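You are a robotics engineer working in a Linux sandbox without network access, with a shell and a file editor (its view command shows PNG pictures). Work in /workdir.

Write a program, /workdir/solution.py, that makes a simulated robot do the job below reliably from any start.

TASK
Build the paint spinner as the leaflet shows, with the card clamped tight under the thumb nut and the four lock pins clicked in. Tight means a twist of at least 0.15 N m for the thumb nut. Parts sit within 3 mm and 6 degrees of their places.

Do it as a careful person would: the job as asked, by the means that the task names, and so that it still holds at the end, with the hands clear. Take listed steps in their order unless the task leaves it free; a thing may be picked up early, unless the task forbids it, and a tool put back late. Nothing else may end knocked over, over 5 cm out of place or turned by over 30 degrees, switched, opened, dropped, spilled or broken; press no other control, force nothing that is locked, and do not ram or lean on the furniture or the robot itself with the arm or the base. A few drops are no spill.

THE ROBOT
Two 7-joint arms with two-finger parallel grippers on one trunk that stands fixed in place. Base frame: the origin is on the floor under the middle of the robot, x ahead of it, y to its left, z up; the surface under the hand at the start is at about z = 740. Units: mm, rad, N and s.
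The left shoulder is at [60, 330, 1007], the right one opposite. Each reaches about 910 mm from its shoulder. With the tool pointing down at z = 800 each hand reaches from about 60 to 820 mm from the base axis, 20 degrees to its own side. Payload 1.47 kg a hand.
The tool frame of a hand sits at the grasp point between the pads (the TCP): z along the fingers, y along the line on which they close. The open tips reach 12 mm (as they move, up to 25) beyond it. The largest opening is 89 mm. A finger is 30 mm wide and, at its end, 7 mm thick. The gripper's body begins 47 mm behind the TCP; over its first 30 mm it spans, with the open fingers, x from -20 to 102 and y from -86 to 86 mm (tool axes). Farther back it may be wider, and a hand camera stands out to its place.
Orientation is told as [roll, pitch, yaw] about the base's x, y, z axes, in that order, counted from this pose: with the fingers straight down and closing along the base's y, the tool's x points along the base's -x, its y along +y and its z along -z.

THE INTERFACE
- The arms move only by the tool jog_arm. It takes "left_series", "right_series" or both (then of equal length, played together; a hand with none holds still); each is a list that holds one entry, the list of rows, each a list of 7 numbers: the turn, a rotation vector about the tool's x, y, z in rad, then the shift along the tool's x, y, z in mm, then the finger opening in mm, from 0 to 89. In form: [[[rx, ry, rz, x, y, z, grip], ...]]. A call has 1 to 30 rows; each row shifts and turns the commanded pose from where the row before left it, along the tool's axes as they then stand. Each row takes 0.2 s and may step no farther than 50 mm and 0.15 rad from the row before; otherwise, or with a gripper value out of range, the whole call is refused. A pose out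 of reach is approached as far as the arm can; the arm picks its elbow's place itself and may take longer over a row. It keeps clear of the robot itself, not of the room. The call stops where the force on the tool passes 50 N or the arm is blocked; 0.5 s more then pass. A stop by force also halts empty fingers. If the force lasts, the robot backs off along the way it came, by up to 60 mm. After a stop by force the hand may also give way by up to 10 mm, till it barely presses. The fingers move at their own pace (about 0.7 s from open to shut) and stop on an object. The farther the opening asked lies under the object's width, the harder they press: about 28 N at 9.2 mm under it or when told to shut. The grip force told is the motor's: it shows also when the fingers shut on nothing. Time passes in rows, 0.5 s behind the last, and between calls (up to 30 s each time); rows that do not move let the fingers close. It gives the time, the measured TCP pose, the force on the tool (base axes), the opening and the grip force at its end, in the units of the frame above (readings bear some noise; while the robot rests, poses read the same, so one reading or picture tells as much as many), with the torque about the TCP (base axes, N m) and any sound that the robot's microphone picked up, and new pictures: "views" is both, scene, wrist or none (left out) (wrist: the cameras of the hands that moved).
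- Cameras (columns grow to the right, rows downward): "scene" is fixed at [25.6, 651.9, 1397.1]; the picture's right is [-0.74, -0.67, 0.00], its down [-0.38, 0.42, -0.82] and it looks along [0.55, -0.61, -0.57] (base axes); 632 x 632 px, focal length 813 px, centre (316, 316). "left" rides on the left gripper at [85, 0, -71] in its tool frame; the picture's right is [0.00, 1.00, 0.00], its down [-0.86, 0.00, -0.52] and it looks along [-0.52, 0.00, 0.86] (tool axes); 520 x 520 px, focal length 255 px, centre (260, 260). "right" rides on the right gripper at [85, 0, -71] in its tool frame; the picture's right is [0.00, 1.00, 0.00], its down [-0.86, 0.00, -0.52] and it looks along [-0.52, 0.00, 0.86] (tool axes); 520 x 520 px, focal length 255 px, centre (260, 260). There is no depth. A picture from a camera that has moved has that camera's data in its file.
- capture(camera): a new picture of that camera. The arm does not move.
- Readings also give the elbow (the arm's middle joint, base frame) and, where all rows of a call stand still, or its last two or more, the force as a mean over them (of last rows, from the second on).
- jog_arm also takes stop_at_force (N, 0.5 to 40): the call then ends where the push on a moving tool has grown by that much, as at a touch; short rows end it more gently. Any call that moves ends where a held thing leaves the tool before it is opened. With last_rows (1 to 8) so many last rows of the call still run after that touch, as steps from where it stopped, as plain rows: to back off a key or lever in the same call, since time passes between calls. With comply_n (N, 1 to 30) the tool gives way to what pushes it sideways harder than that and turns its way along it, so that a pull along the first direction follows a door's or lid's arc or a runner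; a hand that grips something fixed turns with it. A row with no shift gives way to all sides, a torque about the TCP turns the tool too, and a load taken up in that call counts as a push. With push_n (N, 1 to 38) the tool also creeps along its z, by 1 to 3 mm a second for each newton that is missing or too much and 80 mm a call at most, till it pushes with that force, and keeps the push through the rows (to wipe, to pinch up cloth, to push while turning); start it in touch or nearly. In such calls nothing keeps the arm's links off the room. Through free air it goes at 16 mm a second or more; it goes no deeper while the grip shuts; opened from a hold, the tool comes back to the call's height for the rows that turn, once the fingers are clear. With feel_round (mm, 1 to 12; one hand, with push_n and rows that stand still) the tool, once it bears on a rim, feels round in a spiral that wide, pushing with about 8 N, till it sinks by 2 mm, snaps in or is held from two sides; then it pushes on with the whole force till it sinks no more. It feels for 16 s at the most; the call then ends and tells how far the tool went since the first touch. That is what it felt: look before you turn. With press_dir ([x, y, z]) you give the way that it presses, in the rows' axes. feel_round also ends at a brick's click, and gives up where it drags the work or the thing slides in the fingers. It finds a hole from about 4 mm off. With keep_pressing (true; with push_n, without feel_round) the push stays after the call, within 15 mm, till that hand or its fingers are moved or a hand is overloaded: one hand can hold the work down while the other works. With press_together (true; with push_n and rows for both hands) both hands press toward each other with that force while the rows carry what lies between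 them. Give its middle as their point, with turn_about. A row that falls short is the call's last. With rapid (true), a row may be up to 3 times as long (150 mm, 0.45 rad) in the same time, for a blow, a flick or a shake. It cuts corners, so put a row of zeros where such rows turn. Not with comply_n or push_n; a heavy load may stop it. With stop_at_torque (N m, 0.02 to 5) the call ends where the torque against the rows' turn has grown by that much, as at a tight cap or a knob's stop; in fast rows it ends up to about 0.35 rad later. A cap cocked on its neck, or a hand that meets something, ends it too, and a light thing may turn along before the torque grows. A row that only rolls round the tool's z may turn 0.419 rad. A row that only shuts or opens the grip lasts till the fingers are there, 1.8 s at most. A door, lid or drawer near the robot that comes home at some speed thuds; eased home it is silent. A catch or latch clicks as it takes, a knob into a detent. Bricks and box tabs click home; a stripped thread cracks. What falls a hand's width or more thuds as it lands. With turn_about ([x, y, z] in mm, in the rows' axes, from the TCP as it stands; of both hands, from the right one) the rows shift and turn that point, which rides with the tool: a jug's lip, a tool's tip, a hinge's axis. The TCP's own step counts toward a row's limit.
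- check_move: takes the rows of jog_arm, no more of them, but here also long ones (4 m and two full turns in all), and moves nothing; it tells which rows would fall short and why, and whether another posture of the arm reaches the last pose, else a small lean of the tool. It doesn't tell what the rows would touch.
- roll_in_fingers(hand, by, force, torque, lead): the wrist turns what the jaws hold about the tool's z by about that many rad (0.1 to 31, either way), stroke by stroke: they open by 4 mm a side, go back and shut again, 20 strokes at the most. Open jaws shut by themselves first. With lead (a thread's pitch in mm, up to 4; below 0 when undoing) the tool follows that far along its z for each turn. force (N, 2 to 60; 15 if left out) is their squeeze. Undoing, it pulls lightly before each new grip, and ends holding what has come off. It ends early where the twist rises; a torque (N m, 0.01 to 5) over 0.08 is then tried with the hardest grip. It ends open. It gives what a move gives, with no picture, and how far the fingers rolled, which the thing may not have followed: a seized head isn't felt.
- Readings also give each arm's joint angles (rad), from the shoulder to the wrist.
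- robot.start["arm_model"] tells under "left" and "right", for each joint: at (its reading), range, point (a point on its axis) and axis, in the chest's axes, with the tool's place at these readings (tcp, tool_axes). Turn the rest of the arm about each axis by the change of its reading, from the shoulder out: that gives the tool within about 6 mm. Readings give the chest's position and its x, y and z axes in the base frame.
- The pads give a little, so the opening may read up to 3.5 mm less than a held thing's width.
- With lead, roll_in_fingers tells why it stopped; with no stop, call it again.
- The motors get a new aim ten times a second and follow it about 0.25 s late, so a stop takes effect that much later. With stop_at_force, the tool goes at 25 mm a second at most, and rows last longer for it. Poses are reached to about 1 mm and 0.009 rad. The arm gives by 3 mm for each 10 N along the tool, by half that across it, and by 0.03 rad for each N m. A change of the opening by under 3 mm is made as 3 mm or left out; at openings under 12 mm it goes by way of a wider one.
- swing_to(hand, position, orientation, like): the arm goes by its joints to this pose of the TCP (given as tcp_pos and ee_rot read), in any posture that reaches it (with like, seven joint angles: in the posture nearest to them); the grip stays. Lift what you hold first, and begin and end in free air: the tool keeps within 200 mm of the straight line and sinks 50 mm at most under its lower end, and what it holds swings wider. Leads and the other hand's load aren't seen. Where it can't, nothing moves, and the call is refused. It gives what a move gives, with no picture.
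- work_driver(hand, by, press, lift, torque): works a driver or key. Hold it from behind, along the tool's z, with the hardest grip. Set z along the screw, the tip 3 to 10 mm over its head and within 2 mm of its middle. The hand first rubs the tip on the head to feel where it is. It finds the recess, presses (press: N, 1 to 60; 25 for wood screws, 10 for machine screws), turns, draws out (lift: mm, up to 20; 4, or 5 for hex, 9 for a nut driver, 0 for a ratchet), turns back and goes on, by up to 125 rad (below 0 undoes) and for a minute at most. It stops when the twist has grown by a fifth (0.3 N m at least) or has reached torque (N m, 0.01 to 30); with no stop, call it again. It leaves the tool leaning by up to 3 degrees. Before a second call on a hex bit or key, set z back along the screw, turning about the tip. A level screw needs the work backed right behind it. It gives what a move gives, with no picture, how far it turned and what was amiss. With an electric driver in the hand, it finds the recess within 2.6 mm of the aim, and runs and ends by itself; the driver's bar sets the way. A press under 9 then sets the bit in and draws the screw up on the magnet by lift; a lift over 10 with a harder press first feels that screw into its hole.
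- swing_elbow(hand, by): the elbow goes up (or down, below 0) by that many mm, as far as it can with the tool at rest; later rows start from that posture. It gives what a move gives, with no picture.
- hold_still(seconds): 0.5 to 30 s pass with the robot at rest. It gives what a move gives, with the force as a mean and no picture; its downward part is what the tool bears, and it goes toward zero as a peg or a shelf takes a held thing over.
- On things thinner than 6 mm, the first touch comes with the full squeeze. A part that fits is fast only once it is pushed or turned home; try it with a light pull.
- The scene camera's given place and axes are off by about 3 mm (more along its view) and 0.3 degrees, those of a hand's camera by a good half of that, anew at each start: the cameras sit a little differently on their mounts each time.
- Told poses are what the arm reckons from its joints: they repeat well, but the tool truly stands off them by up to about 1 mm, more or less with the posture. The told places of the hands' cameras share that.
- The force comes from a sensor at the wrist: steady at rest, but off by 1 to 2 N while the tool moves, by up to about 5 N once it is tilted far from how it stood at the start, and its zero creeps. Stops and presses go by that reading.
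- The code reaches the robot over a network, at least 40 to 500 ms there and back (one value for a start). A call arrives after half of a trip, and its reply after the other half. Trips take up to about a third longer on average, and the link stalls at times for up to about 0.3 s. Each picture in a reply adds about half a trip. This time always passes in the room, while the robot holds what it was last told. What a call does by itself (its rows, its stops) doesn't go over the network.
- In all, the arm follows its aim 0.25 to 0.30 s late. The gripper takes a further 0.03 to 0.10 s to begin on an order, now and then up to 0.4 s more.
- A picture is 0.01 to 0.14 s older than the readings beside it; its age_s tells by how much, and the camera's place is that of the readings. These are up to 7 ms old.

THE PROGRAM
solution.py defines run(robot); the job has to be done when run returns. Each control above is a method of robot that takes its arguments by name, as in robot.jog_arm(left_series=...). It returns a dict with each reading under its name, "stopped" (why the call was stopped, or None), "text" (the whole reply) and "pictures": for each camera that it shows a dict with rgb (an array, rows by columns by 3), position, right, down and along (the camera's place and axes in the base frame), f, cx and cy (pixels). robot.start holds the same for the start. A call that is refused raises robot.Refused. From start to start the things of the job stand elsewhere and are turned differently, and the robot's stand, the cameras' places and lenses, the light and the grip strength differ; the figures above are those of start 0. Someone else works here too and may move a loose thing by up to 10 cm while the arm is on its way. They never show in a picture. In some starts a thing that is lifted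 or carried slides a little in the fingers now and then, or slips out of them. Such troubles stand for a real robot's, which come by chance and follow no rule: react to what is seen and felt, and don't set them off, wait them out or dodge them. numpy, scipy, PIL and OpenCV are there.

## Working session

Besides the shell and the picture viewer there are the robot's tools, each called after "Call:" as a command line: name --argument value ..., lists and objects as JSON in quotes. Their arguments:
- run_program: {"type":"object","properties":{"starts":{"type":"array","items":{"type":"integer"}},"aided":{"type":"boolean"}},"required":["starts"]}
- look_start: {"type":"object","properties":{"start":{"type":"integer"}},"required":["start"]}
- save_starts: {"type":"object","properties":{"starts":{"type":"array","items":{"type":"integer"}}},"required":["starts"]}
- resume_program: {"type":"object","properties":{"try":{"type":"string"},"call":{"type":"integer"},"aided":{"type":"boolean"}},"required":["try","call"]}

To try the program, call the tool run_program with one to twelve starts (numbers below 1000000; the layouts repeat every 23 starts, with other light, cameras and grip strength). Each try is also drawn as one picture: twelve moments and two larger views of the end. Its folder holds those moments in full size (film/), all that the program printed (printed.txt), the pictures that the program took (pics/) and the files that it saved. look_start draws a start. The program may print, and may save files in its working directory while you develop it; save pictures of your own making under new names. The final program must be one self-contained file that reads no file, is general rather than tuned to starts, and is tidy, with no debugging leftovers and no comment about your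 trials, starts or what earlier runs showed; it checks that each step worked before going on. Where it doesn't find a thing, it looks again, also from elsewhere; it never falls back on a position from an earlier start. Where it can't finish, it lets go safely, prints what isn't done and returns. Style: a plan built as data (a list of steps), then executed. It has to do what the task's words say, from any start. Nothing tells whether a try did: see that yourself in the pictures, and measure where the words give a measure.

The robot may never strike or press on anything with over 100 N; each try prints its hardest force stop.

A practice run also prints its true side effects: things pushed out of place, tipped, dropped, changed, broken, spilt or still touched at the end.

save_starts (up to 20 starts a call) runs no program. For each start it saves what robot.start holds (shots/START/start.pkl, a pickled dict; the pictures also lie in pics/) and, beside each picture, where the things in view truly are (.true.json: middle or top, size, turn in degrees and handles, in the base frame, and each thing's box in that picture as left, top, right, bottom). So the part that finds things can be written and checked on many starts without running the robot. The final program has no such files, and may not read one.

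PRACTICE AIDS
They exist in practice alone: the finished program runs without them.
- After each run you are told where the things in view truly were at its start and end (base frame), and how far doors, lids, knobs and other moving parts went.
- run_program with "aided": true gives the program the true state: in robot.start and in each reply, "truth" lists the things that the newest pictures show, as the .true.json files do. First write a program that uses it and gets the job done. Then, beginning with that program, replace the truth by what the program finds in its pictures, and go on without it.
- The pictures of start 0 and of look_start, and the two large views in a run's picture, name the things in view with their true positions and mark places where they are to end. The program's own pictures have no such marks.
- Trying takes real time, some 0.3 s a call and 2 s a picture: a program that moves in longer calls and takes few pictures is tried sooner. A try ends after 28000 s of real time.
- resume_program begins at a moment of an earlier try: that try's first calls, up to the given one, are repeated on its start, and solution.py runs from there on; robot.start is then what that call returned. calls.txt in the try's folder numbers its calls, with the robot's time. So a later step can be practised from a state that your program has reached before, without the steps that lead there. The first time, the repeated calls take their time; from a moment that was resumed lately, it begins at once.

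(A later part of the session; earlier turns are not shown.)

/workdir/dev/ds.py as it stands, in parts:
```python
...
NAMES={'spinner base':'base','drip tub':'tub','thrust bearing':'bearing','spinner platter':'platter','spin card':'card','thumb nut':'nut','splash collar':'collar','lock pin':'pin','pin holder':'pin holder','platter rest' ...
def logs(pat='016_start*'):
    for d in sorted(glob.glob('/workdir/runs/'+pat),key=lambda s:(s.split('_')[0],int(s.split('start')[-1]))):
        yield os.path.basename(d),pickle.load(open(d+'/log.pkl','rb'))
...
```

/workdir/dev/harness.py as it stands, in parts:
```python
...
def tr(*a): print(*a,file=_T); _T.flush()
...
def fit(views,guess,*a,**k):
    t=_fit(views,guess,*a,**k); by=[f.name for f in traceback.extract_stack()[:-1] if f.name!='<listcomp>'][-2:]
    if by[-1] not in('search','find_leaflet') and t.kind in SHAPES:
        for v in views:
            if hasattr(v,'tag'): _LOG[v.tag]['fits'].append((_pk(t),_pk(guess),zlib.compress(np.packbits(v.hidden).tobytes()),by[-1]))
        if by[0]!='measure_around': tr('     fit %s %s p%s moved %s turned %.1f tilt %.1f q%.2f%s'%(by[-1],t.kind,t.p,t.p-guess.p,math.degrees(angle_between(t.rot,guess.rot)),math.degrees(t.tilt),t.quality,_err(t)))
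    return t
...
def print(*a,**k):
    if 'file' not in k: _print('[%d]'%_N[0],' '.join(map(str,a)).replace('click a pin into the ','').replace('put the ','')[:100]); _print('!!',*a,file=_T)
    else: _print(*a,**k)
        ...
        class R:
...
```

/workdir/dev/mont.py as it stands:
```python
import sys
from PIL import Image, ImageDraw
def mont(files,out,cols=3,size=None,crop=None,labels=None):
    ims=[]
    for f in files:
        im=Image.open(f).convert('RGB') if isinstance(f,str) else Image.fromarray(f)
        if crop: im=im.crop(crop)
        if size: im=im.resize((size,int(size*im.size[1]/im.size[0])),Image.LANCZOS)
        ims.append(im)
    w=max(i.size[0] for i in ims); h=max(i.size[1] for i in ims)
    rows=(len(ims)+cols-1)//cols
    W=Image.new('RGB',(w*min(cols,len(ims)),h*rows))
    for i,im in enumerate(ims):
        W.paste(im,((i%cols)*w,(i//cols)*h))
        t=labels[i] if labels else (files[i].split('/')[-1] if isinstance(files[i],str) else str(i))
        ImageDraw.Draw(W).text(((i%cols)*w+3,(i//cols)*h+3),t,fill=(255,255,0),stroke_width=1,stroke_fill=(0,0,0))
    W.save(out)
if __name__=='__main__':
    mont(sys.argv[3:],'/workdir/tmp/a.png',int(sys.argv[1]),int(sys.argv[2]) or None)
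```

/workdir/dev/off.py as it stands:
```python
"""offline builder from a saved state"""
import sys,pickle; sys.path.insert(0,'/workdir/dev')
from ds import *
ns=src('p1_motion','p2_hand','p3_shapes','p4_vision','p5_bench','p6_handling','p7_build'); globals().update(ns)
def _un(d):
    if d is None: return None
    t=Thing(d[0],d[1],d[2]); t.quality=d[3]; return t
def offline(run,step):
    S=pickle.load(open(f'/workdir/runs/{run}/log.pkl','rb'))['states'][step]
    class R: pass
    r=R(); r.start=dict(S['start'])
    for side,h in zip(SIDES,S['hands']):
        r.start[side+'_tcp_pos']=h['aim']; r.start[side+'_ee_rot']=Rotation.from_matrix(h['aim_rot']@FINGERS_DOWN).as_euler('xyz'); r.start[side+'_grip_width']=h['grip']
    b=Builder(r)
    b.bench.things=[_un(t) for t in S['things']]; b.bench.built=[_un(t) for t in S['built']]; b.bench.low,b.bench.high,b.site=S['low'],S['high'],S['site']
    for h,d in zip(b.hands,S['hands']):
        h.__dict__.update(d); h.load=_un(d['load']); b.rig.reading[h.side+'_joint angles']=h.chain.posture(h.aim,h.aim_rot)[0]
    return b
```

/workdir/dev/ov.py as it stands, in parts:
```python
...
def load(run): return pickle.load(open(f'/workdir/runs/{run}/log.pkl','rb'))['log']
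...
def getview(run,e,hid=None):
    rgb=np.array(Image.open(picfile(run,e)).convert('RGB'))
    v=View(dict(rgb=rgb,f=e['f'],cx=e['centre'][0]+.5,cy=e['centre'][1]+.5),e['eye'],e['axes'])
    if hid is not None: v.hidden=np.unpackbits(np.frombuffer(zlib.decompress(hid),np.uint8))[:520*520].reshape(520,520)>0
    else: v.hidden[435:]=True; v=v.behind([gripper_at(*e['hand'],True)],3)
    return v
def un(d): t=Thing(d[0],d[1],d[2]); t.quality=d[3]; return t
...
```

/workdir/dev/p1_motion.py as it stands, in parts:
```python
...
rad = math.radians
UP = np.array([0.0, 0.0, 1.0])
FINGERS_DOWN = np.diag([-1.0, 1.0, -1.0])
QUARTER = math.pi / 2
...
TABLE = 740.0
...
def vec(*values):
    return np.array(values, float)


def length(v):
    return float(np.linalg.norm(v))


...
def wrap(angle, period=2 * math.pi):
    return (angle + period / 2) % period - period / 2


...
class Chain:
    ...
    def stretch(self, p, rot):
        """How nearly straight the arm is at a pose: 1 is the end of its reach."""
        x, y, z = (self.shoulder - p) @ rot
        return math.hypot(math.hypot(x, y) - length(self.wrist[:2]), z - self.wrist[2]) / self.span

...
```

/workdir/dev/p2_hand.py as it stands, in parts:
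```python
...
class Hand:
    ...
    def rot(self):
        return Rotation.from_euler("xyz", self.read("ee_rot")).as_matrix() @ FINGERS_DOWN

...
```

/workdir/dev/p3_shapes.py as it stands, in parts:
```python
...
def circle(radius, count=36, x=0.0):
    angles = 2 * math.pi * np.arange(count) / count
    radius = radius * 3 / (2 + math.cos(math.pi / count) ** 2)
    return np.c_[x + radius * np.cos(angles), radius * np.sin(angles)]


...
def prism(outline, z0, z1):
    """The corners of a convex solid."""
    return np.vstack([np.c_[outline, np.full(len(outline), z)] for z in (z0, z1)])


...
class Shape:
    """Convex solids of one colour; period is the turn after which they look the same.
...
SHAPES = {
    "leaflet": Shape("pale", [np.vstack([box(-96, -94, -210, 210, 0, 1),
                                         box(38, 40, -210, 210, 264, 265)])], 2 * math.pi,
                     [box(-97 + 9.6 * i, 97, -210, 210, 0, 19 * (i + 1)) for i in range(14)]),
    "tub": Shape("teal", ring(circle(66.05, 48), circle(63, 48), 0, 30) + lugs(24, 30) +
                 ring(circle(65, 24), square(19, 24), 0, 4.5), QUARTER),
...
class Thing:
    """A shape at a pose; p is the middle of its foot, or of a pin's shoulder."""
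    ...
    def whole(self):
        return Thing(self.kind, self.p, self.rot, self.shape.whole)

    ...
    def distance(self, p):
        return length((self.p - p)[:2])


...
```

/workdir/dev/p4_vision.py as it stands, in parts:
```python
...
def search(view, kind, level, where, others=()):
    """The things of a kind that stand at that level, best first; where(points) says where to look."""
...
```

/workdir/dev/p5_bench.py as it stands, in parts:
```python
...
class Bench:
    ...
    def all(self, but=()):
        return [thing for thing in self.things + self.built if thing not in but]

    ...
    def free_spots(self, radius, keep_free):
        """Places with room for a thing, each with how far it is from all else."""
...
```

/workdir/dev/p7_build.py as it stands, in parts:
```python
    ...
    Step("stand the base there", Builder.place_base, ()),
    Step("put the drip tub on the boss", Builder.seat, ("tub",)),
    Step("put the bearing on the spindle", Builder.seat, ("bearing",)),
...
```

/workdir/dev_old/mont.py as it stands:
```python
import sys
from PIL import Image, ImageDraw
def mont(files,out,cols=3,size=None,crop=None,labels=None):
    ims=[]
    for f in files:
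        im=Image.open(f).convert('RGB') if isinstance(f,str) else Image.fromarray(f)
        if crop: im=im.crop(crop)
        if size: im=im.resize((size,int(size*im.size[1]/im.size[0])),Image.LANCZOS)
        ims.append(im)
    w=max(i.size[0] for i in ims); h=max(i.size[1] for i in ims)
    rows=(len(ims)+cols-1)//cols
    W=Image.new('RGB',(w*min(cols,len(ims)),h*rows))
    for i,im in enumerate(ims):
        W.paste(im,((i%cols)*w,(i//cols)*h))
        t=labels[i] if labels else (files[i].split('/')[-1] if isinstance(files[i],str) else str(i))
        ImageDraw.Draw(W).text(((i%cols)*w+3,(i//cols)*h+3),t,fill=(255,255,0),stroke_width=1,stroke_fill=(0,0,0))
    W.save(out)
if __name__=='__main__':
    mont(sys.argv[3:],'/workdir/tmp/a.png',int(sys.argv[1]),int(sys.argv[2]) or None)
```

```bash
cd /workdir; grep -n "!!" runs/036_start17/trace.txt; tail -12 runs/036_start17/trace.txt | cut -c1-170; cat > dev/t_room.py <<'EOF'
from off import *
b=offline('036_start17',10)
print(b.bench.low,b.bench.high,b.site)
for t in b.bench.things: print(t.kind,t.p)
h=b.hands[1]; print(h.p,h.load.p,h.load.rot)
b.keep_free=[Thing("site",b.site,shape=Shape("dark",[prism(circle(135),0,90)]))]
sp=list(b.bench.free_spots(h.load.shape.whole.radius,b.keep_free)); print(len(sp))
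for xy,room in sp[::max(1,len(sp)//25)]:
    p=vec(*xy,740); print(xy,round(room),np.round([min(t.chain.stretch(p+70*UP,FINGERS_DOWN) for t in b.hands),h.chain.stretch(p+50*UP,h.rot)],2))
EOF
cd dev; python3 t_room.py
```

```text
562:!! put the splash collar on the tub: the collar does not go in
563:!! put the splash collar on the tub: there is no room for the collar
564:!! put the splash collar on the tub: there is no room for the collar
565:!! put the splash collar on the tub: there is no room for the collar
566:!! put the splash collar on the tub: there is no room for the collar
568:!! there is no room for the collar
569:!! the right hand has no free way
573:!! Not done: put the splash collar on the tub; click a pin into the far left lug; click a pin into the far right lug; click a pin into the near left lug; click a pin into the near right lug; take the hands away
!! put the splash collar on the tub: the collar does not go in
!! put the splash collar on the tub: there is no room for the collar
!! put the splash collar on the tub: there is no room for the collar
!! put the splash collar on the tub: there is no room for the collar
!! put the splash collar on the tub: there is no room for the collar
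== end 9 ok=False call 426 t=670 real 271
!! there is no room for the collar
!! the right hand has no free way
   427 675s r park>travel>follow p[ 500.3 -419.3  960.3] w5.2 F[ 0.5 -0.6 -0.7] T[ 0.15  0.06 -0.01] q[-0.6 -0.1  0.4  2.1  0.   1.1 -0.2] 
   428 678s l withdraw>travel>follow p[ 429.5  159.2 1019.6] w0.0 F[-0.3 -0.5  0.1] T[ 0.06 -0.04 -0.01] q[ 0.2 -0.2  0.2  2.1  0.1  1.2  0.4] 
   429 682s r withdraw>travel>follow p[ 429.3 -158.7 1019.8] w5.2 F[ 0.8 -0.8 -0.4] T[0.16 0.12 0.  ] q[-0.4 -0.3  0.7  2.1  0.2  1.3  0.2] 
!! Not done: put the splash collar on the tub; click a pin into the far left lug; click a pin into the far right lug; click a pin into the near left lug; click a pin into
[ 430. -550.] [1050.  610.] [ 505. -210.  740.]
leaflet [943.78 214.61 740.  ]
card rest [550.94 -65.63 740.  ]
pin holder [553.66  98.47 740.  ]
platter rest [554.04 274.57 740.  ]
pin [655.11 161.15 746.6 ]
pin [650.78 241.31 746.6 ]
pin [573.5  206.99 746.6 ]
pin [ 675.73 -344.45  746.6 ]
[ 444.8 -238.4  841.6] [-15.43  64.18  43.25] [[ 0.85  0.26  0.47]
 [ 0.29 -0.96  0.  ]
 [ 0.45  0.13 -0.88]]
379
[ 756. -424.] 13 [0.97 1.05]
[ 820. -408.] 37 [1.06 1.14]
[ 900. -392.] 45 [1.18 1.26]
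[ 820. -360.] 46 [1.06 1.13]
[ 916. -344.] 29 [1.2  1.27]
[ 836. -312.] 65 [1.08 1.14]
[ 916. -296.] 29 [1.21 1.26]
[ 788. -264.] 37 [1.01 1.06]
[ 820. -248.] 72 [1.06 1.11]
[ 868. -232.] 77 [1.14 1.18]
[ 916. -216.] 29 [1.22 1.25]
[ 772. -184.] 43 [1.01 1.03]
[ 804. -168.] 78 [1.06 1.08]
[ 836. -152.] 63 [1.11 1.13]
[ 868. -136.] 41 [1.17 1.19]
[ 900. -120.] 25 [1.22 1.24]
[772. -88.] 41 [1.04 1.05]
[708. -40.] 30 [0.98 0.97]
[756.  -8.] 29 [1.07 1.05]
[724.  40.] 36 [1.   1.03]
[676. 360.] 22 [0.84 1.23]
[644. 408.] 34 [0.79 1.24]
[708. 424.] 24 [0.9  1.33]
[596. 456.] 49 [0.74 1.25]
[644. 472.] 33 [0.81 1.31]
[692. 488.] 17 [0.89 1.38]
```

```bash
cd /workdir; cat > dev/t_ring.py <<'EOF'
import sys; sys.path.insert(0,'/workdir/dev')
from ov import *
def err(t,e):
    c=[c for c in e['truth'] or [] if NAMES.get(c['name'])==t.kind]
    if not c: return ''
    c=c[0]; m=t.p+t.rot[:,2]*t.shape.whole.top/2
    return '%s dy%.1f tilt %.1f/%s q%.2f'%(np.round(m-c['centre'],1),math.degrees(wrap(t.yaw-rad(c['yaw']),QUARTER)),math.degrees(t.tilt),c['tilt'],t.quality)
for name,d in logs(sys.argv[1]):
    n={}
    for k,e in enumerate(d['log']):
        fs=[f for f in e['fits'] if f[0][0] in('tub','collar') and f[3] in('note_load','<genexpr>')]
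        if not fs: continue
        f=fs[0]; n[f[0][0]]=n.get(f[0][0],0)+1
        if n[f[0][0]] not in (1,3): continue
        v=getview(name,e,f[2]); t=un(f[0]); R=e['hand'][1]
        s=fit([v],un(f[1]),(4,4,4,0.05,0.05,0.08),(12,8,5,3,2,2))
        print(name,k,t.kind,f[3][:4],'lean%.0f'%math.degrees(math.acos(-R[2,2])),err(t,e),' | ',err(s,e))
EOF
python3 dev/t_ring.py '03[356]_*'
```

```text
033_start1 17 tub note lean0 [0.1 0.1 0. ] dy0.6 tilt 0.0/0 q0.59  |  [-0.5  0.1 -0.1] dy0.1 tilt 0.5/0 q0.65
033_start1 19 tub <gen lean0 [ 0.2 -1.2  1. ] dy0.9 tilt 0.1/0 q0.56  |  [-0.1 -1.   0.7] dy0.6 tilt 1.0/0 q0.60
033_start1 57 collar note lean0 [ 0.4  0.1 -0.6] dy0.2 tilt 0.0/0 q0.86  |  [ 0.5 -0.4  0. ] dy0.3 tilt 0.3/0 q0.82
033_start1 59 collar <gen lean0 [-0.5 -0.3  0.2] dy0.1 tilt 0.4/0 q0.86  |  [-0.6 -0.6  0.6] dy0.3 tilt 0.3/0 q0.87
033_start7 9 tub note lean0 [-0.4  1.1 -0. ] dy0.4 tilt 0.0/0 q0.70  |  [0.1 0.7 1.2] dy0.4 tilt 0.1/0 q0.79
033_start7 11 tub <gen lean0 [0.2 1.  0.6] dy-0.1 tilt 0.2/0 q0.70  |  [-0.1  1.   0.5] dy-0.1 tilt 0.5/0 q0.69
033_start7 38 collar note lean0 [ 0.6  0.2 -0.6] dy0.4 tilt 0.0/0 q0.81  |  [ 0.8 -0.1  0.3] dy0.5 tilt 0.3/0 q0.84
033_start7 40 collar <gen lean0 [-0.2  0.2  0.2] dy-0.3 tilt 0.4/1 q0.83  |  [ 0.  -0.1  0.6] dy-0.1 tilt 0.8/1 q0.82
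033_start9 10 tub note lean0 [-0.1 -0.   0. ] dy-0.4 tilt 0.0/0 q0.68  |  [0.6 0.2 1.5] dy-0.5 tilt 0.5/0 q0.81
033_start9 12 tub <gen lean0 [-0.9  0.1  0.5] dy-0.5 tilt 0.3/0 q0.61  |  [-0.6 -0.3  0.6] dy-0.1 tilt 1.3/0 q0.59
033_start9 40 collar note lean0 [ 0.5  0.2 -0.7] dy-0.6 tilt 0.0/0 q0.78  |  [ 0.2 -0.4  0.8] dy-0.5 tilt 0.1/0 q0.99
033_start9 42 collar <gen lean0 [-0.1  0.4  0.5] dy-0.8 tilt 0.2/0 q0.86  |  [ 0.1 -0.2  1.2] dy-0.5 tilt 0.3/0 q0.87
033_start10 13 tub note lean0 [0.1 0.8 0. ] dy-0.6 tilt 0.0/0 q0.63  |  [ 0.3  0.4 -1.2] dy-0.3 tilt 0.7/0 q0.68
033_start10 15 tub <gen lean0 [0.5 0.3 0.4] dy-0.6 tilt 0.1/0 q0.57  |  [ 0.1 -0.2 -1.6] dy0.1 tilt 1.3/0 q0.58
033_start10 49 collar note lean0 [-0.3  0.6 -0.6] dy-0.2 tilt 0.0/0 q0.96  |  [-0.6  0.1  0.2] dy0.2 tilt 0.2/0 q0.96
033_start10 51 collar <gen lean0 [-0.1  0.5  0.5] dy0.2 tilt 0.3/1 q0.83  |  [ 0.  -0.1  0.9] dy0.7 tilt 0.8/1 q0.82
033_start13 10 tub note lean0 [ 0.8  0.6 -0. ] dy-0.6 tilt 0.0/0 q0.65  |  [1.3 0.4 0.2] dy-0.2 tilt 1.0/0 q0.73
033_start13 12 tub <gen lean0 [0.6 0.6 0.8] dy0.1 tilt 0.1/0 q0.52  |  [0.8 0.2 0.4] dy0.4 tilt 0.8/0 q0.52
033_start13 38 collar note lean0 [-0.7 -1.4 -0.7] dy0.8 tilt 0.0/0 q0.91  |  [-0.6 -1.2 -0.9] dy0.6 tilt 0.3/0 q0.94
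033_start13 40 collar <gen lean0 [-0.  -1.2 -0.2] dy0.9 tilt 0.2/0 q0.85  |  [-0.1 -1.1 -0.2] dy0.8 tilt 0.2/0 q0.86
033_start14 5 collar note lean0 [-0.1  0.3 -0.6] dy0.3 tilt 0.0/0 q0.97  |  [-0.2 -0.1  0.1] dy0.5 tilt 0.2/0 q0.98
033_start14 12 tub note lean28 [-0.3  0.4  1.3] dy-3.5 tilt 0.0/1 q0.45  |  [-0.6  0.9  1.8] dy0.2 tilt 2.2/1 q0.92
033_start14 14 tub <gen lean29 [-0.2  0.7  1.4] dy0.1 tilt 0.4/1 q0.92  |  [-0.1  0.8  1.2] dy-0.1 tilt 1.9/1 q0.91
033_start14 40 collar note lean0 [ 0.1  0.2 -0.7] dy1.2 tilt 0.0/0 q0.75  |  [ 0.4  0.  -0.1] dy0.5 tilt 0.0/0 q0.89
033_start15 10 tub note lean0 [ 0.2 -0.6  0. ] dy-0.2 tilt 0.0/0 q0.69  |  [-0.  -0.5 -0.6] dy-0.4 tilt 1.2/0 q0.70
033_start15 15 tub <gen lean0 [0.9 0.3 2.1] dy-1.7 tilt 0.0/0 q0.41  |  [-0.3  0.1 -0.2] dy0.3 tilt 2.2/0 q0.58
033_start15 48 collar note lean0 [-0.3  0.  -0.6] dy0.2 tilt 0.0/0 q0.84  |  [-0.3 -0.2 -0.1] dy0.3 tilt 0.4/0 q0.86
033_start15 50 collar <gen lean0 [-0.2 -0.4 -0.5] dy0.2 tilt 0.3/1 q0.79  |  [-0.3 -0.6 -0.2] dy0.4 tilt 0.8/1 q0.84
035_start7 9 tub note lean0 [ 0.1  0.9 -0. ] dy0.5 tilt 0.0/0 q0.73  |  [0.6 1.2 1.2] dy0.3 tilt 0.4/0 q0.68
035_start7 11 tub <gen lean0 [ 0.9 -0.3  0.8] dy0.5 tilt 0.3/0 q0.60  |  [ 0.9 -0.2  0.4] dy0.5 tilt 1.5/0 q0.56
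035_start7 38 collar note lean0 [ 0.4  0.3 -0.6] dy-0.6 tilt 0.0/0 q0.82  |  [ 0.7 -0.1  0.2] dy-0.4 tilt 0.2/0 q0.84
035_start7 40 collar <gen lean1 [0.2 0.1 0.3] dy-0.2 tilt 0.4/1 q0.81  |  [ 0.3 -0.4  0.9] dy0.2 tilt 0.7/1 q0.82
035_start12 12 tub note lean0 [ 0.3  0.3 -0. ] dy0.5 tilt 0.0/0 q0.68  |  [0.6 0.6 0.6] dy0.0 tilt 0.2/0 q0.77
035_start12 14 tub <gen lean0 [0.9 0.4 0.3] dy1.2 tilt 0.2/0 q0.54  |  [0.6 0.9 0.5] dy0.9 tilt 1.8/0 q0.59
035_start12 41 collar note lean0 [-0.2 -0.4 -0.7] dy0.3 tilt 0.0/0 q0.83  |  [-0.2 -0.7 -0.2] dy0.6 tilt 0.3/0 q0.86
035_start12 43 collar <gen lean0 [ 0.1 -0.1  0.1] dy-0.5 tilt 0.2/0 q0.84  |  [ 0.1 -0.6  0.6] dy0.1 tilt 0.4/0 q0.86
035_start16 5 collar note lean0 [-0.7  0.8 -0.6] dy0.9 tilt 0.0/0 q0.81  |  [-0.6  0.3  0.4] dy0.7 tilt 0.1/0 q0.86
035_start16 13 tub note lean0 [-1.1 -0.2 -0. ] dy-0.4 tilt 0.0/0 q0.73  |  [-1.1 -0.1 -0.2] dy-0.4 tilt 0.4/0 q0.72
035_start16 15 tub <gen lean0 [-0.9  0.2 -0.2] dy0.0 tilt 0.1/0 q0.68  |  [-1.   0.4 -0.5] dy-0.1 tilt 0.8/0 q0.71
035_start16 41 collar note lean0 [ 0.1  1.1 -0.7] dy0.8 tilt 0.0/0 q0.82  |  [0.5 0.7 0.4] dy0.6 tilt 0.1/0 q0.79
035_start18 16 tub note lean0 [-0.  0.  0.] dy0.1 tilt 0.0/0 q0.66  |  [-0.6  0.1 -0.3] dy-0.2 tilt 0.8/0 q0.69
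035_start18 18 tub <gen lean0 [-0.1  0.4 -0.1] dy0.1 tilt 0.3/0 q0.62  |  [-0.7 -0.1 -1.7] dy0.4 tilt 1.3/0 q0.56
035_start18 45 collar note lean0 [-0.6 -0.4 -0.6] dy-0.1 tilt 0.0/0 q0.84  |  [-0.3 -0.3 -0.7] dy0.4 tilt 0.2/0 q0.84
035_start18 47 collar <gen lean0 [-1.3  0.2 -0.4] dy-0.0 tilt 0.1/0 q0.87  |  [-1.2  0.5 -0. ] dy0.2 tilt 0.5/0 q0.88
035_start20 10 tub note lean0 [ 0.2 -0.7 -0. ] dy0.6 tilt 0.0/0 q0.69  |  [ 0.4 -0.1  1.4] dy0.2 tilt 0.6/0 q0.66
035_start20 12 tub <gen lean0 [-0.1 -0.8  1. ] dy0.7 tilt 0.2/0 q0.60  |  [ 0.3 -0.2  1.7] dy0.4 tilt 0.4/0 q0.59
035_start20 44 collar note lean0 [ 0.7 -0.2 -0.6] dy-0.9 tilt 0.0/0 q0.95  |  [ 0.2 -0.7  0. ] dy-0.5 tilt 0.2/0 q0.96
035_start20 46 collar <gen lean0 [0.6 0.  0. ] dy-0.2 tilt 0.1/0 q0.83  |  [ 0.6 -0.7  0.6] dy0.4 tilt 0.1/0 q0.84
035_start21 10 tub note lean0 [ 0.2 -0.3  0. ] dy-0.1 tilt 0.0/0 q0.75  |  [ 0.4 -0.   0.5] dy-0.3 tilt 0.3/0 q0.75
035_start21 12 tub <gen lean0 [0.4 0.8 0.1] dy-0.2 tilt 0.2/0 q0.55  |  [ 0.1  0.5 -1. ] dy0.1 tilt 1.3/0 q0.56
036_start3 10 tub note lean0 [ 1.  -1.3  0. ] dy0.5 tilt 0.0/0 q0.77  |  [ 1.  -1.5 -0.2] dy0.7 tilt 0.6/0 q0.82
036_start3 12 tub <gen lean0 [ 0.3 -0.7  0.6] dy0.4 tilt 0.2/1 q0.58  |  [-0.  -1.2 -0.7] dy0.9 tilt 2.1/1 q0.60
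036_start3 38 collar note lean0 [ 0.2 -0.7 -0.7] dy0.3 tilt 0.0/0 q0.97  |  [ 0.4 -0.8 -0.2] dy-0.0 tilt 0.2/0 q0.97
036_start3 40 collar <gen lean0 [ 0.2 -0.6  0. ] dy0.4 tilt 0.3/0 q0.88  |  [ 0.6 -0.6  0.5] dy0.3 tilt 0.9/0 q0.86
036_start8 14 tub note lean0 [-0.4 -1.8  0. ] dy-0.1 tilt 0.0/0 q0.60  |  [-0.7 -0.9  1. ] dy-0.5 tilt 0.5/0 q0.66
036_start8 16 tub <gen lean0 [-0.6 -1.1 -0.1] dy0.7 tilt 0.1/0 q0.52  |  [-0.5 -0.8  0. ] dy0.6 tilt 1.5/0 q0.51
036_start8 42 collar note lean14 [-0.1  0.4 -0.3] dy1.3 tilt 0.0/1 q0.64  |  [-0.2  0.   0.8] dy-0.3 tilt 0.3/1 q0.92
036_start8 44 collar <gen lean14 [-0.1 -0.5  0.7] dy2.1 tilt 0.3/0 q0.61  |  [-0.1 -0.5  0.5] dy0.5 tilt 0.3/0 q0.80
036_start17 13 tub note lean0 [ 0.2 -0.4 -0. ] dy0.9 tilt 0.0/0 q0.59  |  [-0.2  0.6  0.5] dy-0.0 tilt 1.2/0 q0.68
036_start17 15 tub <gen lean0 [-0.5 -0.3  0.9] dy1.0 tilt 0.2/0 q0.55  |  [-1.   0.4  1. ] dy-0.3 tilt 1.0/0 q0.68
036_start17 41 collar note lean28 [ 0.2 -0.4 -0.1] dy-4.6 tilt 0.0/2 q0.59  |  [-0.5  0.3 -0. ] dy-0.7 tilt 2.2/2 q0.97
036_start17 43 collar <gen lean28 [ 0.9 -0.   0.7] dy-3.8 tilt 0.4/3 q0.69  |  [ 0.4  0.1 -0.6] dy0.2 tilt 2.6/3 q0.96
036_start19 15 tub note lean0 [ 0.3 -0.   0. ] dy-0.1 tilt 0.0/0 q0.70  |  [0.4 0.1 0.2] dy0.1 tilt 0.6/0 q0.65
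036_start19 17 tub <gen lean0 [-0.3  0.2  0.9] dy-0.4 tilt 0.3/1 q0.59  |  [-0.4  0.6  0.2] dy-0.4 tilt 1.5/1 q0.51
036_start21 10 tub note lean0 [0.1 0.4 0. ] dy-0.1 tilt 0.0/0 q0.74  |  [0.3 0.3 0.3] dy0.1 tilt 0.2/0 q0.72
036_start21 12 tub <gen lean0 [0.3 0.3 0.3] dy-0.1 tilt 0.2/0 q0.59  |  [ 0.2 -0.3 -0.9] dy0.6 tilt 2.0/0 q0.56
036_start21 38 collar note lean0 [-0.2  0.5 -0.6] dy-0.0 tilt 0.0/0 q0.88  |  [-0.3  0.3 -0.5] dy0.5 tilt 0.2/0 q0.88
036_start21 40 collar <gen lean0 [ 0.3 -0.1 -0.5] dy-0.2 tilt 0.1/0 q0.84  |  [ 0.3 -0.5 -0.2] dy0.4 tilt 0.2/0 q0.83
036_start22 15 tub note lean0 [-0.5 -0.4  0. ] dy-0.0 tilt 0.0/0 q0.76  |  [-0.2  0.1  1.1] dy-0.3 tilt 0.1/0 q0.77
036_start22 17 tub <gen lean0 [-0.4  0.5  0. ] dy0.3 tilt 0.2/0 q0.60  |  [-0.5  0.9 -0.1] dy0.2 tilt 2.1/0 q0.59
```

```bash
cd /workdir; cat > dev/t_bear2.py <<'EOF'
import sys; sys.path.insert(0,'/workdir/dev')
from ov import *
res={'pale':[], 'grey':[]}
for name,d in logs('03[0-6]_*'):
    es=[(k,e) for k,e in enumerate(d['log']) if any(f[0][0]=='bearing' and f[3]=='<genexpr>' for f in e['fits'])]
    for k,e in es[1:2]:
        f=[f for f in e['fits'] if f[0][0]=='bearing'][0]
        v=getview(name,e,f[2]); t=un(f[1]); out=[]
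        for col in ('pale','grey'):
            SHAPES['bearing'].colour=col
            s=fit([v],t,(0.3,0.3,3,0,0,0),(5,3,2,2)); res[col].append((s.quality,length(s.p-t.p)))
for c in res: print(c,np.array(res[c]).T)
# survey
for col in ('pale','grey'):
  SHAPES['bearing'].colour=col; out=[]
  for name,d in logs('03[0-6]_*'):
    if 0 not in d['states']: continue
    S=d['states'][1]; others=[un(t) for t in S['things'] if t[0]!='bearing']; tr=[t for e in d['log'][:4] for t in e['truth'] or [] if t['name']=='thrust bearing']
    if not tr: continue
    where=lambda p:((p[...,:2]>S['low'])&(p[...,:2]<S['high'])).all(-1)
    F=[t for e in d['log'][:4] for t in search(getview(name,e),'bearing',TABLE,where,others)]
    good=[round(t.quality,2) for t in F if t.distance(np.array(tr[0]['centre']))<8]; bad=[(t.p[:2],round(t.quality,2)) for t in F if t.distance(np.array(tr[0]['centre']))>=8]
    out.append(max(good,default=0))
    if bad: print(col,name,'false',bad,good)
  print(col,out)
EOF
python3 dev/t_bear2.py
```

```text
pale [[0.88 0.82 0.87 0.94 0.8  0.93 0.91 0.93 0.99 0.94 0.89 0.91 0.8  0.91 0.91 0.97 0.96 0.85 0.93 0.91 0.88 0.97 0.92 0.97 0.92 0.9  0.94 0.96 0.33 0.92]
 [0.32 0.83 0.03 0.25 0.39 0.47 0.29 0.91 0.4  0.78 0.3  0.65 0.83 0.82 0.42 0.04 0.36 0.41 0.27 1.01 0.29 0.52 0.24 0.52 0.23 0.26 0.44 0.43 3.4  0.22]]
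grey [[0.84 0.7  0.87 0.94 0.71 0.92 0.9  0.91 0.97 0.92 0.9  0.88 0.72 0.89 0.91 0.97 0.92 0.86 0.92 0.91 0.88 0.93 0.91 0.95 0.91 0.91 0.89 0.91 0.23 0.91]
 [0.32 0.84 0.03 0.23 0.39 0.47 0.31 0.91 0.4  0.8  0.26 0.66 0.85 0.81 0.42 0.06 0.35 0.34 0.26 1.01 0.25 0.57 0.22 0.55 0.22 0.24 0.46 0.41 3.11 0.23]]
pale [np.float64(0.95), np.float64(1.0), np.float64(0.99), np.float64(0.4), np.float64(1.0), np.float64(0.99), np.float64(0.94), np.float64(0.41), np.float64(0.94), np.float64(0.89), np.float64(0.87), np.float64(0.96), np.float64(1.0), np.float64(0.96), np.float64(1.0), np.float64(0.88), np.float64(0.96), np.float64(1.0), np.float64(0.99), np.float64(0.97), np.float64(0.98), np.float64(0.98), np.float64(0.92), np.float64(0.97), np.float64(0.98), np.float64(0.99), np.float64(0.6), np.float64(0.85), np.float64(1.0), np.float64(1.0), np.float64(0.86), np.float64(0.88), np.float64(1.0), np.float64(0.92), np.float64(1.0), np.float64(0.86)]
grey [np.float64(0.97), np.float64(0.84), np.float64(0.75), 0, np.float64(0.63), np.float64(0.97), np.float64(0.86), np.float64(0.64), np.float64(0.94), np.float64(0.87), np.float64(0.87), np.float64(0.96), np.float64(0.98), np.float64(0.97), np.float64(0.85), np.float64(0.85), np.float64(0.96), np.float64(0.78), np.float64(0.99), np.float64(0.97), np.float64(0.98), np.float64(0.98), np.float64(0.92), np.float64(0.97), np.float64(0.98), np.float64(0.99), np.float64(0.5), np.float64(0.85), np.float64(0.98), np.float64(1.0), np.float64(0.86), np.float64(0.88), np.float64(1.0), np.float64(0.92), np.float64(1.0), np.float64(0.86)]
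```

```bash
cd /workdir; grep -n "!!\|== " runs/036_start8/trace.txt | sed -n 18,60p | cut -c1-140; cat dev/t_pin2.py
```

```text
287:== STEP 8 tighten the thumb nut (call 205)
424:== end 8 ok=True call 337 t=566 real 564
425:== STEP 9 put the splash collar on the tub (call 337)
461:== end 9 ok=True call 363 t=608 real 49
462:== STEP 10 click a pin into the far left lug (call 363)
556:!! click a pin into the far left lug: the far left pin is not in its hole
770:!! click a pin into the far left lug: the far left pin is not in its hole
928:== end 10 ok=True call 669 t=1165 real 5107
929:== STEP 11 click a pin into the far right lug (call 669)
1028:== end 11 ok=True call 740 t=1280 real 637
1029:== STEP 12 click a pin into the near left lug (call 740)
1051:!! click a pin into the near left lug: the pin stood on its head
1184:== end 12 ok=True call 858 t=1464 real 476
1185:== STEP 13 click a pin into the near right lug (call 858)
1189:!! click a pin into the near right lug: no hand can get at a pin
1190:!! click a pin into the near right lug: no hand can get at a pin
1191:!! click a pin into the near right lug: no hand can get at a pin
1192:!! click a pin into the near right lug: no hand can get at a pin
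1193:!! click a pin into the near right lug: no hand can get at a pin
1194:== end 13 ok=False call 861 t=1472 real 8
1198:!! Not done: click a pin into the near right lug; take the hands away
import sys,re,glob
import numpy as np
for f in sorted(glob.glob('/workdir/runs/'+sys.argv[1]+'/trace.txt')):
    out=None
    for l in open(f):
        if l.startswith('== STEP'): lug=''.join(w[0] for w in l.split()[-5:-3]); side=l.split()[-4][0]
        m=re.match(r'\s+(\d+) \d+s ([lr]) (\S+) p\[([^\]]*)\] w\S+ F\[([^\]]*)\]',l)
        if m and m[2]==side and 'stand_pin>' in m[3] and ('bear_down' in m[3] or 'feel_round' in m[3] or 'let_go>set' in m[3]):
            z=float(m[4].split()[2]); F=float(m[5].split()[2])
            if out is None: out=[]; z0=None
            if 'feel_round' in m[3]: out.append('SPIRAL')
            elif 'let_go' in m[3]: out.append('go %.1f'%(z-z0 if z0 else 0))
            else:
                if z0 is None and F>2.5: z0=z; out.append('%.1f:'%z); last=0
                if z0 is not None and (abs(z-z0-last)>0.5 or 'snap' in l): out.append('%.1f@%d%s'%(z-z0,F,'*' if 'snap' in l else '')); last=z-z0
        if out is not None and (l.startswith('== end') or l.startswith('!!')):
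            print(f.split('/')[-2][1:].replace('start',''),lug,' '.join(out)[:130],'FAIL' if l.startswith('!!') else ''); out=None
```

```bash
cd /workdir; sed -n 490,557p runs/036_start8/trace.txt | sed 's/T\[[^]]*\]//;s/q\[.*\]//;s/  */ /g' | cut -c1-150
```

```text
 387 642s l lock>pass_pin>settle p[497.9 20.9 937.1] w25.8 F[ 0.6 -0.8 0.7] 
 388 643s l lock>pass_pin>settle p[497. 19.2 935.7] w25.8 F[ 0.5 -0.9 0.8] 
 389 644s l lock>pass_pin>settle p[497.6 20.9 937. ] w25.8 F[ 0.4 -1. 0.8] 
 390 645s l lock>pass_pin>set_grip p[497.5 20.7 936.9] w13.9 F[ 0.5 -1.4 0.9] 
 391 646s r pass_pin>let_go>set_grip p[490.1 -25.5 918.5] w16.0 F[ 0.3 -0.3 0.1] 
 392 648s r pass_pin>let_go>shift p[490.5 -54.4 947.3] w16.0 F[ 0.1 -0.1 -0.1] 
 look #51 call 394 left 
 fit note_load pin p[490.42 1.11 917.19] moved [ 0.69 0.14 -0.14] turned 0.0 tilt 45.1 q0.83 err [0.4 0.6 0.6] tilt45 dyaw 142.2
 395 654s r park>travel>follow p[ 500.2 -420.1 960. ] w16.0 F[-0.6 0.2 0.3] 
 396 657s l stand_pin>travel>follow p[704.2 61.3 878.7] w13.9 F[-0.2 -0.7 0.4] 
 397 662s r touch_lug>travel>follow p[578.2 -60.8 860.4] w22.1 F[-0.5 0.4 0.2] 
 look #52 call 399 right 
 fit follow_spinner collar p[640.64 0.77 787. ] moved [-0.09 -0.07 0. ] turned 0.1 tilt 0.0 q0.85 err [-0.4 -0.2 0.4] tilt0 dyaw -0.5
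 400 665s r stand_pin>touch_lug>set_grip p[578.8 -61.5 861.1] w0.0 F[-0.4 0.1 0.3] 
 401 666s r stand_pin>touch_lug>settle p[578.2 -62.3 824. ] w0.0 F[-0.4 0.2 0.5] 
 403 670s r stand_pin>touch_lug>shift p[577.9 -62.4 820.4] w0.0 F[-0.6 0. 0.9] stopped in row 9 (right hand): F; 
 look #53 call 405 left 
 fit <genexpr> pin p[698.94 56. 852.04] moved [ 0.02 -0.02 0.11] turned 0.0 tilt 90.0 q0.92 err [-0.1 0. 1.7] tilt1 dyaw 66.4
 fit <genexpr> pin p[698.94 56. 851.99] moved [ 0.01 -0.01 3.05] turned 0.0 tilt 90.0 q0.92 err [-0.1 0. 1.6] tilt1 dyaw 66.4
 fit <genexpr> pin p[698.93 56.01 845.93] moved [0. 0. 0.] turned 0.0 tilt 90.0 q0.00 err [-0.1 0. -4.4] tilt1 dyaw 66.4
 fit <genexpr> pin p[698.94 56. 842.93] moved [0. 0. 0.] turned 0.0 tilt 90.0 q0.00 err [-0.1 0. -7.4] tilt1 dyaw 66.4
 fit follow_spinner collar p[640.45 -0.16 787. ] moved [-0.19 -0.93 0. ] turned 0.1 tilt 0.0 q0.78 err [-0.6 -1.2 0.4] tilt0 dyaw -0.6
 406 673s l _run_module_as_main>lock>stand_pin p[704.2 60.5 844.3] w13.9 F[ 0. -0.7 0.2] 
 look #54 call 408 left 
 fit <genexpr> pin p[699.14 55.9 816.59] moved [ 0. -0. 0.26] turned 0.0 tilt 89.9 q0.92 err [ 0.1 -0.1 1.2] tilt1 dyaw 107.2
 fit <genexpr> pin p[699.14 55.89 816.51] moved [-0. 0. 3.17] turned 0.0 tilt 89.9 q0.92 err [ 0.1 -0.1 1.2] tilt1 dyaw 107.2
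 fit <genexpr> pin p[699.16 55.88 810.33] moved [0. 0. 0.] turned 0.0 tilt 89.9 q0.00 err [ 0.2 -0.1 -5. ] tilt1 dyaw 107.2
 fit <genexpr> pin p[699.16 55.87 807.33] moved [0. 0. 0.] turned 0.0 tilt 89.9 q0.00 err [ 0.2 -0.1 -8. ] tilt1 dyaw 107.2
 fit follow_spinner collar p[640.89 0.49 787. ] moved [0.44 0.65 0. ] turned 0.1 tilt 0.0 q0.80 err [-0.1 -0.5 0.4] tilt0 dyaw -0.5
 409 676s l lock>stand_pin>settle p[705.4 61. 837.3] w13.9 F[ 0.2 -0.6 0.2] 
 410 677s l lock>stand_pin>settle p[705.3 61.1 835.6] w13.9 F[ 0.2 -0.7 0.4] 
 412 680s l stand_pin>bear_down>move_together p[704.5 60.8 834.9] w13.9 F[ 0. -0.7 0.3] 
 412 680s r stand_pin>bear_down>move_together p[578.1 -62.3 820.4] w0.0 F[-0.3 0.1 2.7] 
 413 682s l stand_pin>bear_down>move_together p[705.3 61.1 833.8] w13.9 F[ 0.1 -0.6 0.2] 
 413 682s r stand_pin>bear_down>move_together p[578. -62.3 820.3] w0.0 F[-0.2 0.1 2.9] 
 414 684s l stand_pin>bear_down>move_together p[705.2 61.1 831.8] w13.9 F[ 0.1 -0.7 0.4] 
 414 684s r stand_pin>bear_down>move_together p[578. -62.2 820.4] w0.0 F[-0.3 0.2 3. ] 
 415 686s l stand_pin>bear_down>move_together p[705.3 61. 831.6] w13.9 F[ 0.5 -0.6 1.9] 
 415 686s r stand_pin>bear_down>move_together p[578.1 -62.2 820.5] w0.0 F[-0.7 -0.2 3.8] 
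 416 688s l stand_pin>bear_down>move_together p[705.2 61. 831.5] w13.9 F[ 0.1 -1.4 4.5] 
 416 688s r stand_pin>bear_down>move_together p[578. -62.2 820.4] w0.0 F[-0.1 0. 3.1] 
 417 690s l stand_pin>bear_down>move_together p[705.1 61. 831.5] w13.9 F[ 0.8 -0.7 6.3] 
 417 690s r stand_pin>bear_down>move_together p[577.8 -62.3 820.4] w0.0 F[ 0.4 -0.1 4.4] 
 418 692s l stand_pin>bear_down>move_together p[705.2 61.3 831.5] w13.9 F[-0.7 0. 9.8] 
 418 692s r stand_pin>bear_down>move_together p[577.9 -62.3 820.5] w0.0 F[-1.9 -0.4 6.6] 
 419 694s l stand_pin>bear_down>move_together p[705.2 61.4 831.4] w13.9 F[-0.9 -0.5 11.8] 
 419 694s r stand_pin>bear_down>move_together p[578. -62.4 820.5] w0.0 F[-0.6 0.3 7. ] 
 420 696s l stand_pin>bear_down>move_together p[705.3 61.2 831.4] w13.9 F[-0.4 0. 13.9] 
 420 696s r stand_pin>bear_down>move_together p[578. -62.4 820.5] w0.0 F[-0.4 0.4 7. ] 
 421 698s l stand_pin>bear_down>move_together p[705.2 61. 831.4] w13.9 F[ 0.6 -0.3 16.7] 
 421 698s r stand_pin>bear_down>move_together p[578.1 -62.5 820.4] w0.0 F[-2. -0.6 10.3] 
 422 700s l stand_pin>bear_down>move_together p[705.1 61.2 831.4] w13.9 F[ 0.9 -1. 18.5] 
 422 700s r stand_pin>bear_down>move_together p[578. -62.5 820.5] w0.0 F[-0.1 0.4 9.3] 
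 423 702s l stand_pin>bear_down>move_together p[705.2 61.3 831.3] w13.9 F[-0.8 -0.5 21.2] 
 423 702s r stand_pin>bear_down>move_together p[578.1 -62.5 820.5] w0.0 F[ 0.4 0.8 11.6] 
 424 704s l stand_pin>bear_down>move_together p[704.9 61.5 831.3] w13.9 F[ 0.4 -0.6 23.7] 
 424 704s r stand_pin>bear_down>move_together p[578. -62.4 820.5] w0.0 F[-0.3 0.3 13.2] 
 425 706s l stand_pin>bear_down>move_together p[704.9 61.3 829.4] w13.9 F[ 0.6 -0.9 24.3] 
 425 706s r stand_pin>bear_down>move_together p[578.2 -62.6 820.4] w0.0 F[-0.8 -0.4 15.1] 
 426 708s l stand_pin>ease_off>move_together p[704.4 61.5 829.5] w13.9 F[ 0.5 -1.2 3.2] 
 426 708s r stand_pin>ease_off>move_together p[577.9 -62.6 820.5] w0.0 F[-0.6 -0.2 1.2] 
 427 709s l stand_pin>let_go>set_grip p[704.6 62.5 828.1] w23.5 F[ 0. -0.8 0.2] 
 428 710s l stand_pin>let_go>shift p[704.2 62.2 857.9] w23.5 F[ 0.2 -0.7 0.3] 
 look #55 call 430 left 
 fit follow_spinner collar p[640.23 0.17 787. ] moved [-0.66 -0.33 0. ] turned 0.2 tilt 0.0 q0.65 err [-0.8 0.2 0.4] tilt0 dyaw -0.7
 fit touch_lug pin p[698.72 55.8 802.28] moved [-0.13 -0.17 0.56] turned 0.1 tilt 89.8 q0.17 err [ 3.7 -4.2 1.9] tilt46 dyaw 151.6
!! click a pin into the far left lug: the far left pin is not in its hole
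 431 716s l park>travel>follow p[499.3 419.5 960.9] w23.5 F[ 0. -0.8 0.5] 
```

```bash
cd /workdir; python3 dev/t_pin2.py '03[56]_*'
```

```text
35_12 fl 832.9: -0.6@5 -2.3@6 -3.1@11 -3.8@13 -8.5@12* go -9.9 
35_12 fr 833.3: -2.8@9 -3.5@12 -4.3@16 -9.1@15* go -9.1 
35_12 nl 833.9: -1.2@4 -2.0@6 -3.2@7 -4.0@9 -4.9@15 -9.1@12* go -10.0 
35_12 nr 834.7: -1.2@5 -2.5@9 -3.9@10 -4.6@16 -5.2@19 -10.1@18* go -10.0 
35_16 fl 832.9: -0.7@9 -2.4@13 -3.2@18 -3.8@20 -5.0@23 go -7.3 
35_16 fr 833.3: -0.9@6 -1.7@8 -3.3@9 -4.2@17 -4.9@23 -6.5@23 go -7.9 
35_16 nl 832.0: -0.6@4 -1.9@6 -2.6@9 -3.7@12 -4.3@16 -8.2@13* go -8.1 
35_16 nr 832.8: -0.8@6 -2.7@9 -3.4@14 -4.3@19 -6.5@23 go -6.6 
35_18 fl 830.5: -0.9@3 -2.1@7 -3.1@12 -6.9@11* go -7.0 
35_18 fr 834.2: -4.0@11 -4.6@17 -9.3@17* go -11.7 
35_18 nl 833.5: -0.7@4 -1.4@6 -3.6@9 -4.3@15 -5.0@19 -6.2@24 -7.8@24 go -9.3 
35_18 nr 833.5: -0.9@6 -2.8@7 -3.7@13 -4.4@18 -9.4@16* go -10.6 
35_20 fl 833.8: -2.6@6 -3.8@8 -4.7@11 -8.0@10* go -9.5 
35_20 fr 831.7: -1.4@4 -2.6@8 -3.4@10 -6.0@10 go -7.5 
35_20 nl 834.2: -0.7@4 -1.3@8 -3.0@8 -3.7@13 -4.4@18 -5.0@21 -5.8@22 -6.9@24 -12.1@19* go -13.4 
35_20 nr 832.5: -1.1@6 -2.1@9 -3.0@13 -7.4@13* go -8.6 
35_7 fl 835.1: -0.6@14 -3.2@21 -6.9@22 -8.3@23 -9.3@24 go -10.0 
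35_7 fr 834.0: -0.6@9 -2.7@9 -3.4@10 -4.4@12 -7.5@11* go -7.8 
35_7 nl 833.4: -0.9@7 -3.2@9 -4.1@16 -4.8@22 -6.6@24 go -6.8 
35_7 nr 831.6: -1.5@4 -2.3@7 -3.0@9 -6.5@7* go -7.8 
36_21 fl 832.5: -2.1@11 -3.1@17 -4.4@22 -7.8@18* go -9.1 
36_21 fr 831.8: -2.2@8 -2.8@11 -3.6@16 -4.7@20 -8.3@17* go -9.0 
36_21 nl 832.9: -0.7@4 -2.8@8 -3.7@15 -4.6@20 -7.1@22 go -8.2 
36_21 nr 831.5: -0.7@5 -2.0@8 -2.7@10 -3.3@14 -7.1@12* go -7.2 
36_3 fl 832.8: -3.1@14 -4.4@19 -9.4@21* go -10.6 
36_3 fr 832.7: -0.9@6 -2.4@7 -3.1@12 -4.1@16 -4.7@20 -9.2@19* go -10.8 
36_3 nl 832.8: -0.9@6 -2.5@6 -3.4@10 -4.4@15 -5.2@18 -9.0@15* go -8.7 
36_3 nr 833.6: -0.6@5 -2.3@6 -3.1@11 -4.5@16 -8.1@13* go -8.9 
36_8 fl 831.5: -2.1@24 go -3.4 FAIL
36_8 fl 837.4: -0.7@15 -1.4@30 SPIRAL -2.7@20 -3.3@31 SPIRAL -3.9@23 SPIRAL SPIRAL -4.7@35 SPIRAL -5.5@25 -6.9@26 -9.6@25 -11.2@27 -14.0@2 FAIL
36_8 fl 832.3: SPIRAL SPIRAL -0.9@8 -2.3@12 -3.0@21 -7.8@20* go -9.6 
36_8 fr 833.4: -0.7@5 -2.0@6 -3.0@10 -4.0@14 -4.8@16 -7.9@13* go -9.5 
36_8 nl 834.2: -1.2@8 -2.9@9 -3.7@14 -4.4@20 -5.3@23 -6.4@23 -11.1@19* go -11.9 
```

```bash
cd /workdir; cat > dev/t_mis.py <<'EOF'
import sys; sys.path.insert(0,'/workdir/dev')
from ov import *
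for name,d in logs(sys.argv[1]):
    if 10 not in d['states']: continue
    c0=d['states'][10]['call']; out=[]
    es=[e for e in d['log'] if e['call']>=c0 and e['truth'] and {'drip tub','splash collar'}<={t['name'] for t in e['truth']}]
    for e in es[:1]+es[-1:]:
        T={t['name']:t for t in e['truth']}; a,b=T['drip tub'],T['splash collar']
        out.append('%s dyaw %.1f'%(np.round(np.subtract(b['centre'],a['centre']),1),math.degrees(wrap(rad(b['yaw']-a['yaw']),QUARTER))))
    B={t[0]:un(t) for t in d['states'][10]['built']}
    if 'collar' in B: print(name,out,'est',np.round(B['collar'].p-B['tub'].p,1),round(math.degrees(wrap(B['collar'].yaw-B['tub'].yaw,QUARTER)),1))
EOF
python3 dev/t_mis.py '03[0-6]_*'
```

```text
030_start0 ['[ 0.  1. 29.] dyaw 0.0', '[ 0.  0. 29.] dyaw 0.0'] est [ 0.3  0.3 25. ] -0.4
030_start2 ['[ 0.  0. 29.] dyaw 0.0', '[ 1.  0. 29.] dyaw 0.0'] est [ 0.4  0.4 25. ] 0.1
030_start5 ['[ 0.  1. 29.] dyaw 0.0', '[-1.  0. 29.] dyaw 0.0'] est [ 0.4 -0.1 25. ] -0.2
031_start1 ['[ 1.  0. 29.] dyaw 0.0', '[ 1.  0. 29.] dyaw 0.0'] est [ 0.7  0.2 25. ] 0.4
031_start4 ['[ 0.  1. 29.] dyaw 0.0', '[ 0.  0. 29.] dyaw 0.0'] est [-0.9  0.1 25. ] 0.1
031_start6 ['[ 0. -1. 29.] dyaw 1.0', '[ 1. -1. 29.] dyaw 0.0'] est [ 0.3 -0.4 25. ] 0.5
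031_start7 ['[ 1.  0. 29.] dyaw 1.0', '[ 0.  0. 30.] dyaw 0.0'] est [ 0.5  0.2 25. ] 0.2
031_start8 ['[ 0. -1. 29.] dyaw -2.0', '[-1.  1. 29.] dyaw -1.0'] est [-0.1 -0.1 25. ] -1.9
031_start10 ['[ 0.  0. 29.] dyaw 0.0', '[ 0.  0. 29.] dyaw 0.0'] est [ 0.1 -0.4 25. ] 0.2
031_start11 ['[ 1.  1. 29.] dyaw 0.0', '[ 0. -1. 29.] dyaw 0.0'] est [ 0.2  0.8 25. ] -0.3
032_start8 ['[ 0. -1. 29.] dyaw -2.0', '[ 0.  1. 29.] dyaw 0.0'] est [-0.1 -0.1 25. ] -1.9
033_start1 ['[ 1.  0. 29.] dyaw 0.0', '[ 0.  0. 30.] dyaw 0.0'] est [ 0.5 -0.3 25. ] -0.1
033_start7 ['[-1.  0. 29.] dyaw 0.0', '[ 1.  0. 30.] dyaw 0.0'] est [-0.2  0.2 25. ] -0.1
033_start9 ['[ 0.  0. 29.] dyaw 1.0', '[ 1.  0. 30.] dyaw 0.0'] est [-0.1 -0.4 25. ] 0.0
033_start10 ['[ 0. -1. 29.] dyaw 0.0', '[ 0.  0. 29.] dyaw 1.0'] est [ 0.6  0.1 25. ] 0.1
033_start13 ['[ 0.  1. 29.] dyaw 0.0', '[ 0.  0. 30.] dyaw 0.0'] est [-0.1  0.1 25. ] -0.2
033_start14 ['[ 1.  1. 29.] dyaw -1.0', '[ 0.  0. 29.] dyaw 0.0'] est [ 0.8  0.6 25. ] -0.7
033_start15 ['[-1.  0. 29.] dyaw 0.0', '[ 0.  0. 29.] dyaw 0.0'] est [-0.4  0.  25. ] -0.2
035_start7 ['[-2. -1. 29.] dyaw 0.0', '[ 0.  0. 29.] dyaw 0.0'] est [-1.1 -0.1 25. ] 0.3
035_start12 ['[ 0.  0. 29.] dyaw 1.0', '[ 0. -1. 30.] dyaw 0.0'] est [ 0.2  0.5 25. ] 0.2
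035_start16 ['[ 0.  0. 29.] dyaw 0.0', '[ 0.  0. 29.] dyaw 0.0'] est [ 0.5  0.3 25. ] -0.4
035_start18 ['[ 0.  0. 29.] dyaw 0.0', '[ 0.  0. 30.] dyaw 0.0'] est [ 0.3  0.1 25. ] 0.6
035_start20 ['[ 0.  0. 29.] dyaw 0.0', '[ 0.  0. 29.] dyaw 0.0'] est [-0.1  0.2 25. ] 0.1
036_start3 ['[ 1.  0. 29.] dyaw 0.0', '[ 0.  0. 29.] dyaw 0.0'] est [ 0.7  0.2 25. ] -0.4
036_start8 ['[ 1.  1. 29.] dyaw -1.0', '[ 0.  0. 29.] dyaw 0.0'] est [ 0.2 -0.  25. ] -1.8
036_start21 ['[ 0.  1. 29.] dyaw 0.0', '[ 0.  0. 29.] dyaw 0.0'] est [ 0.1  0.6 25. ] 0.3
```

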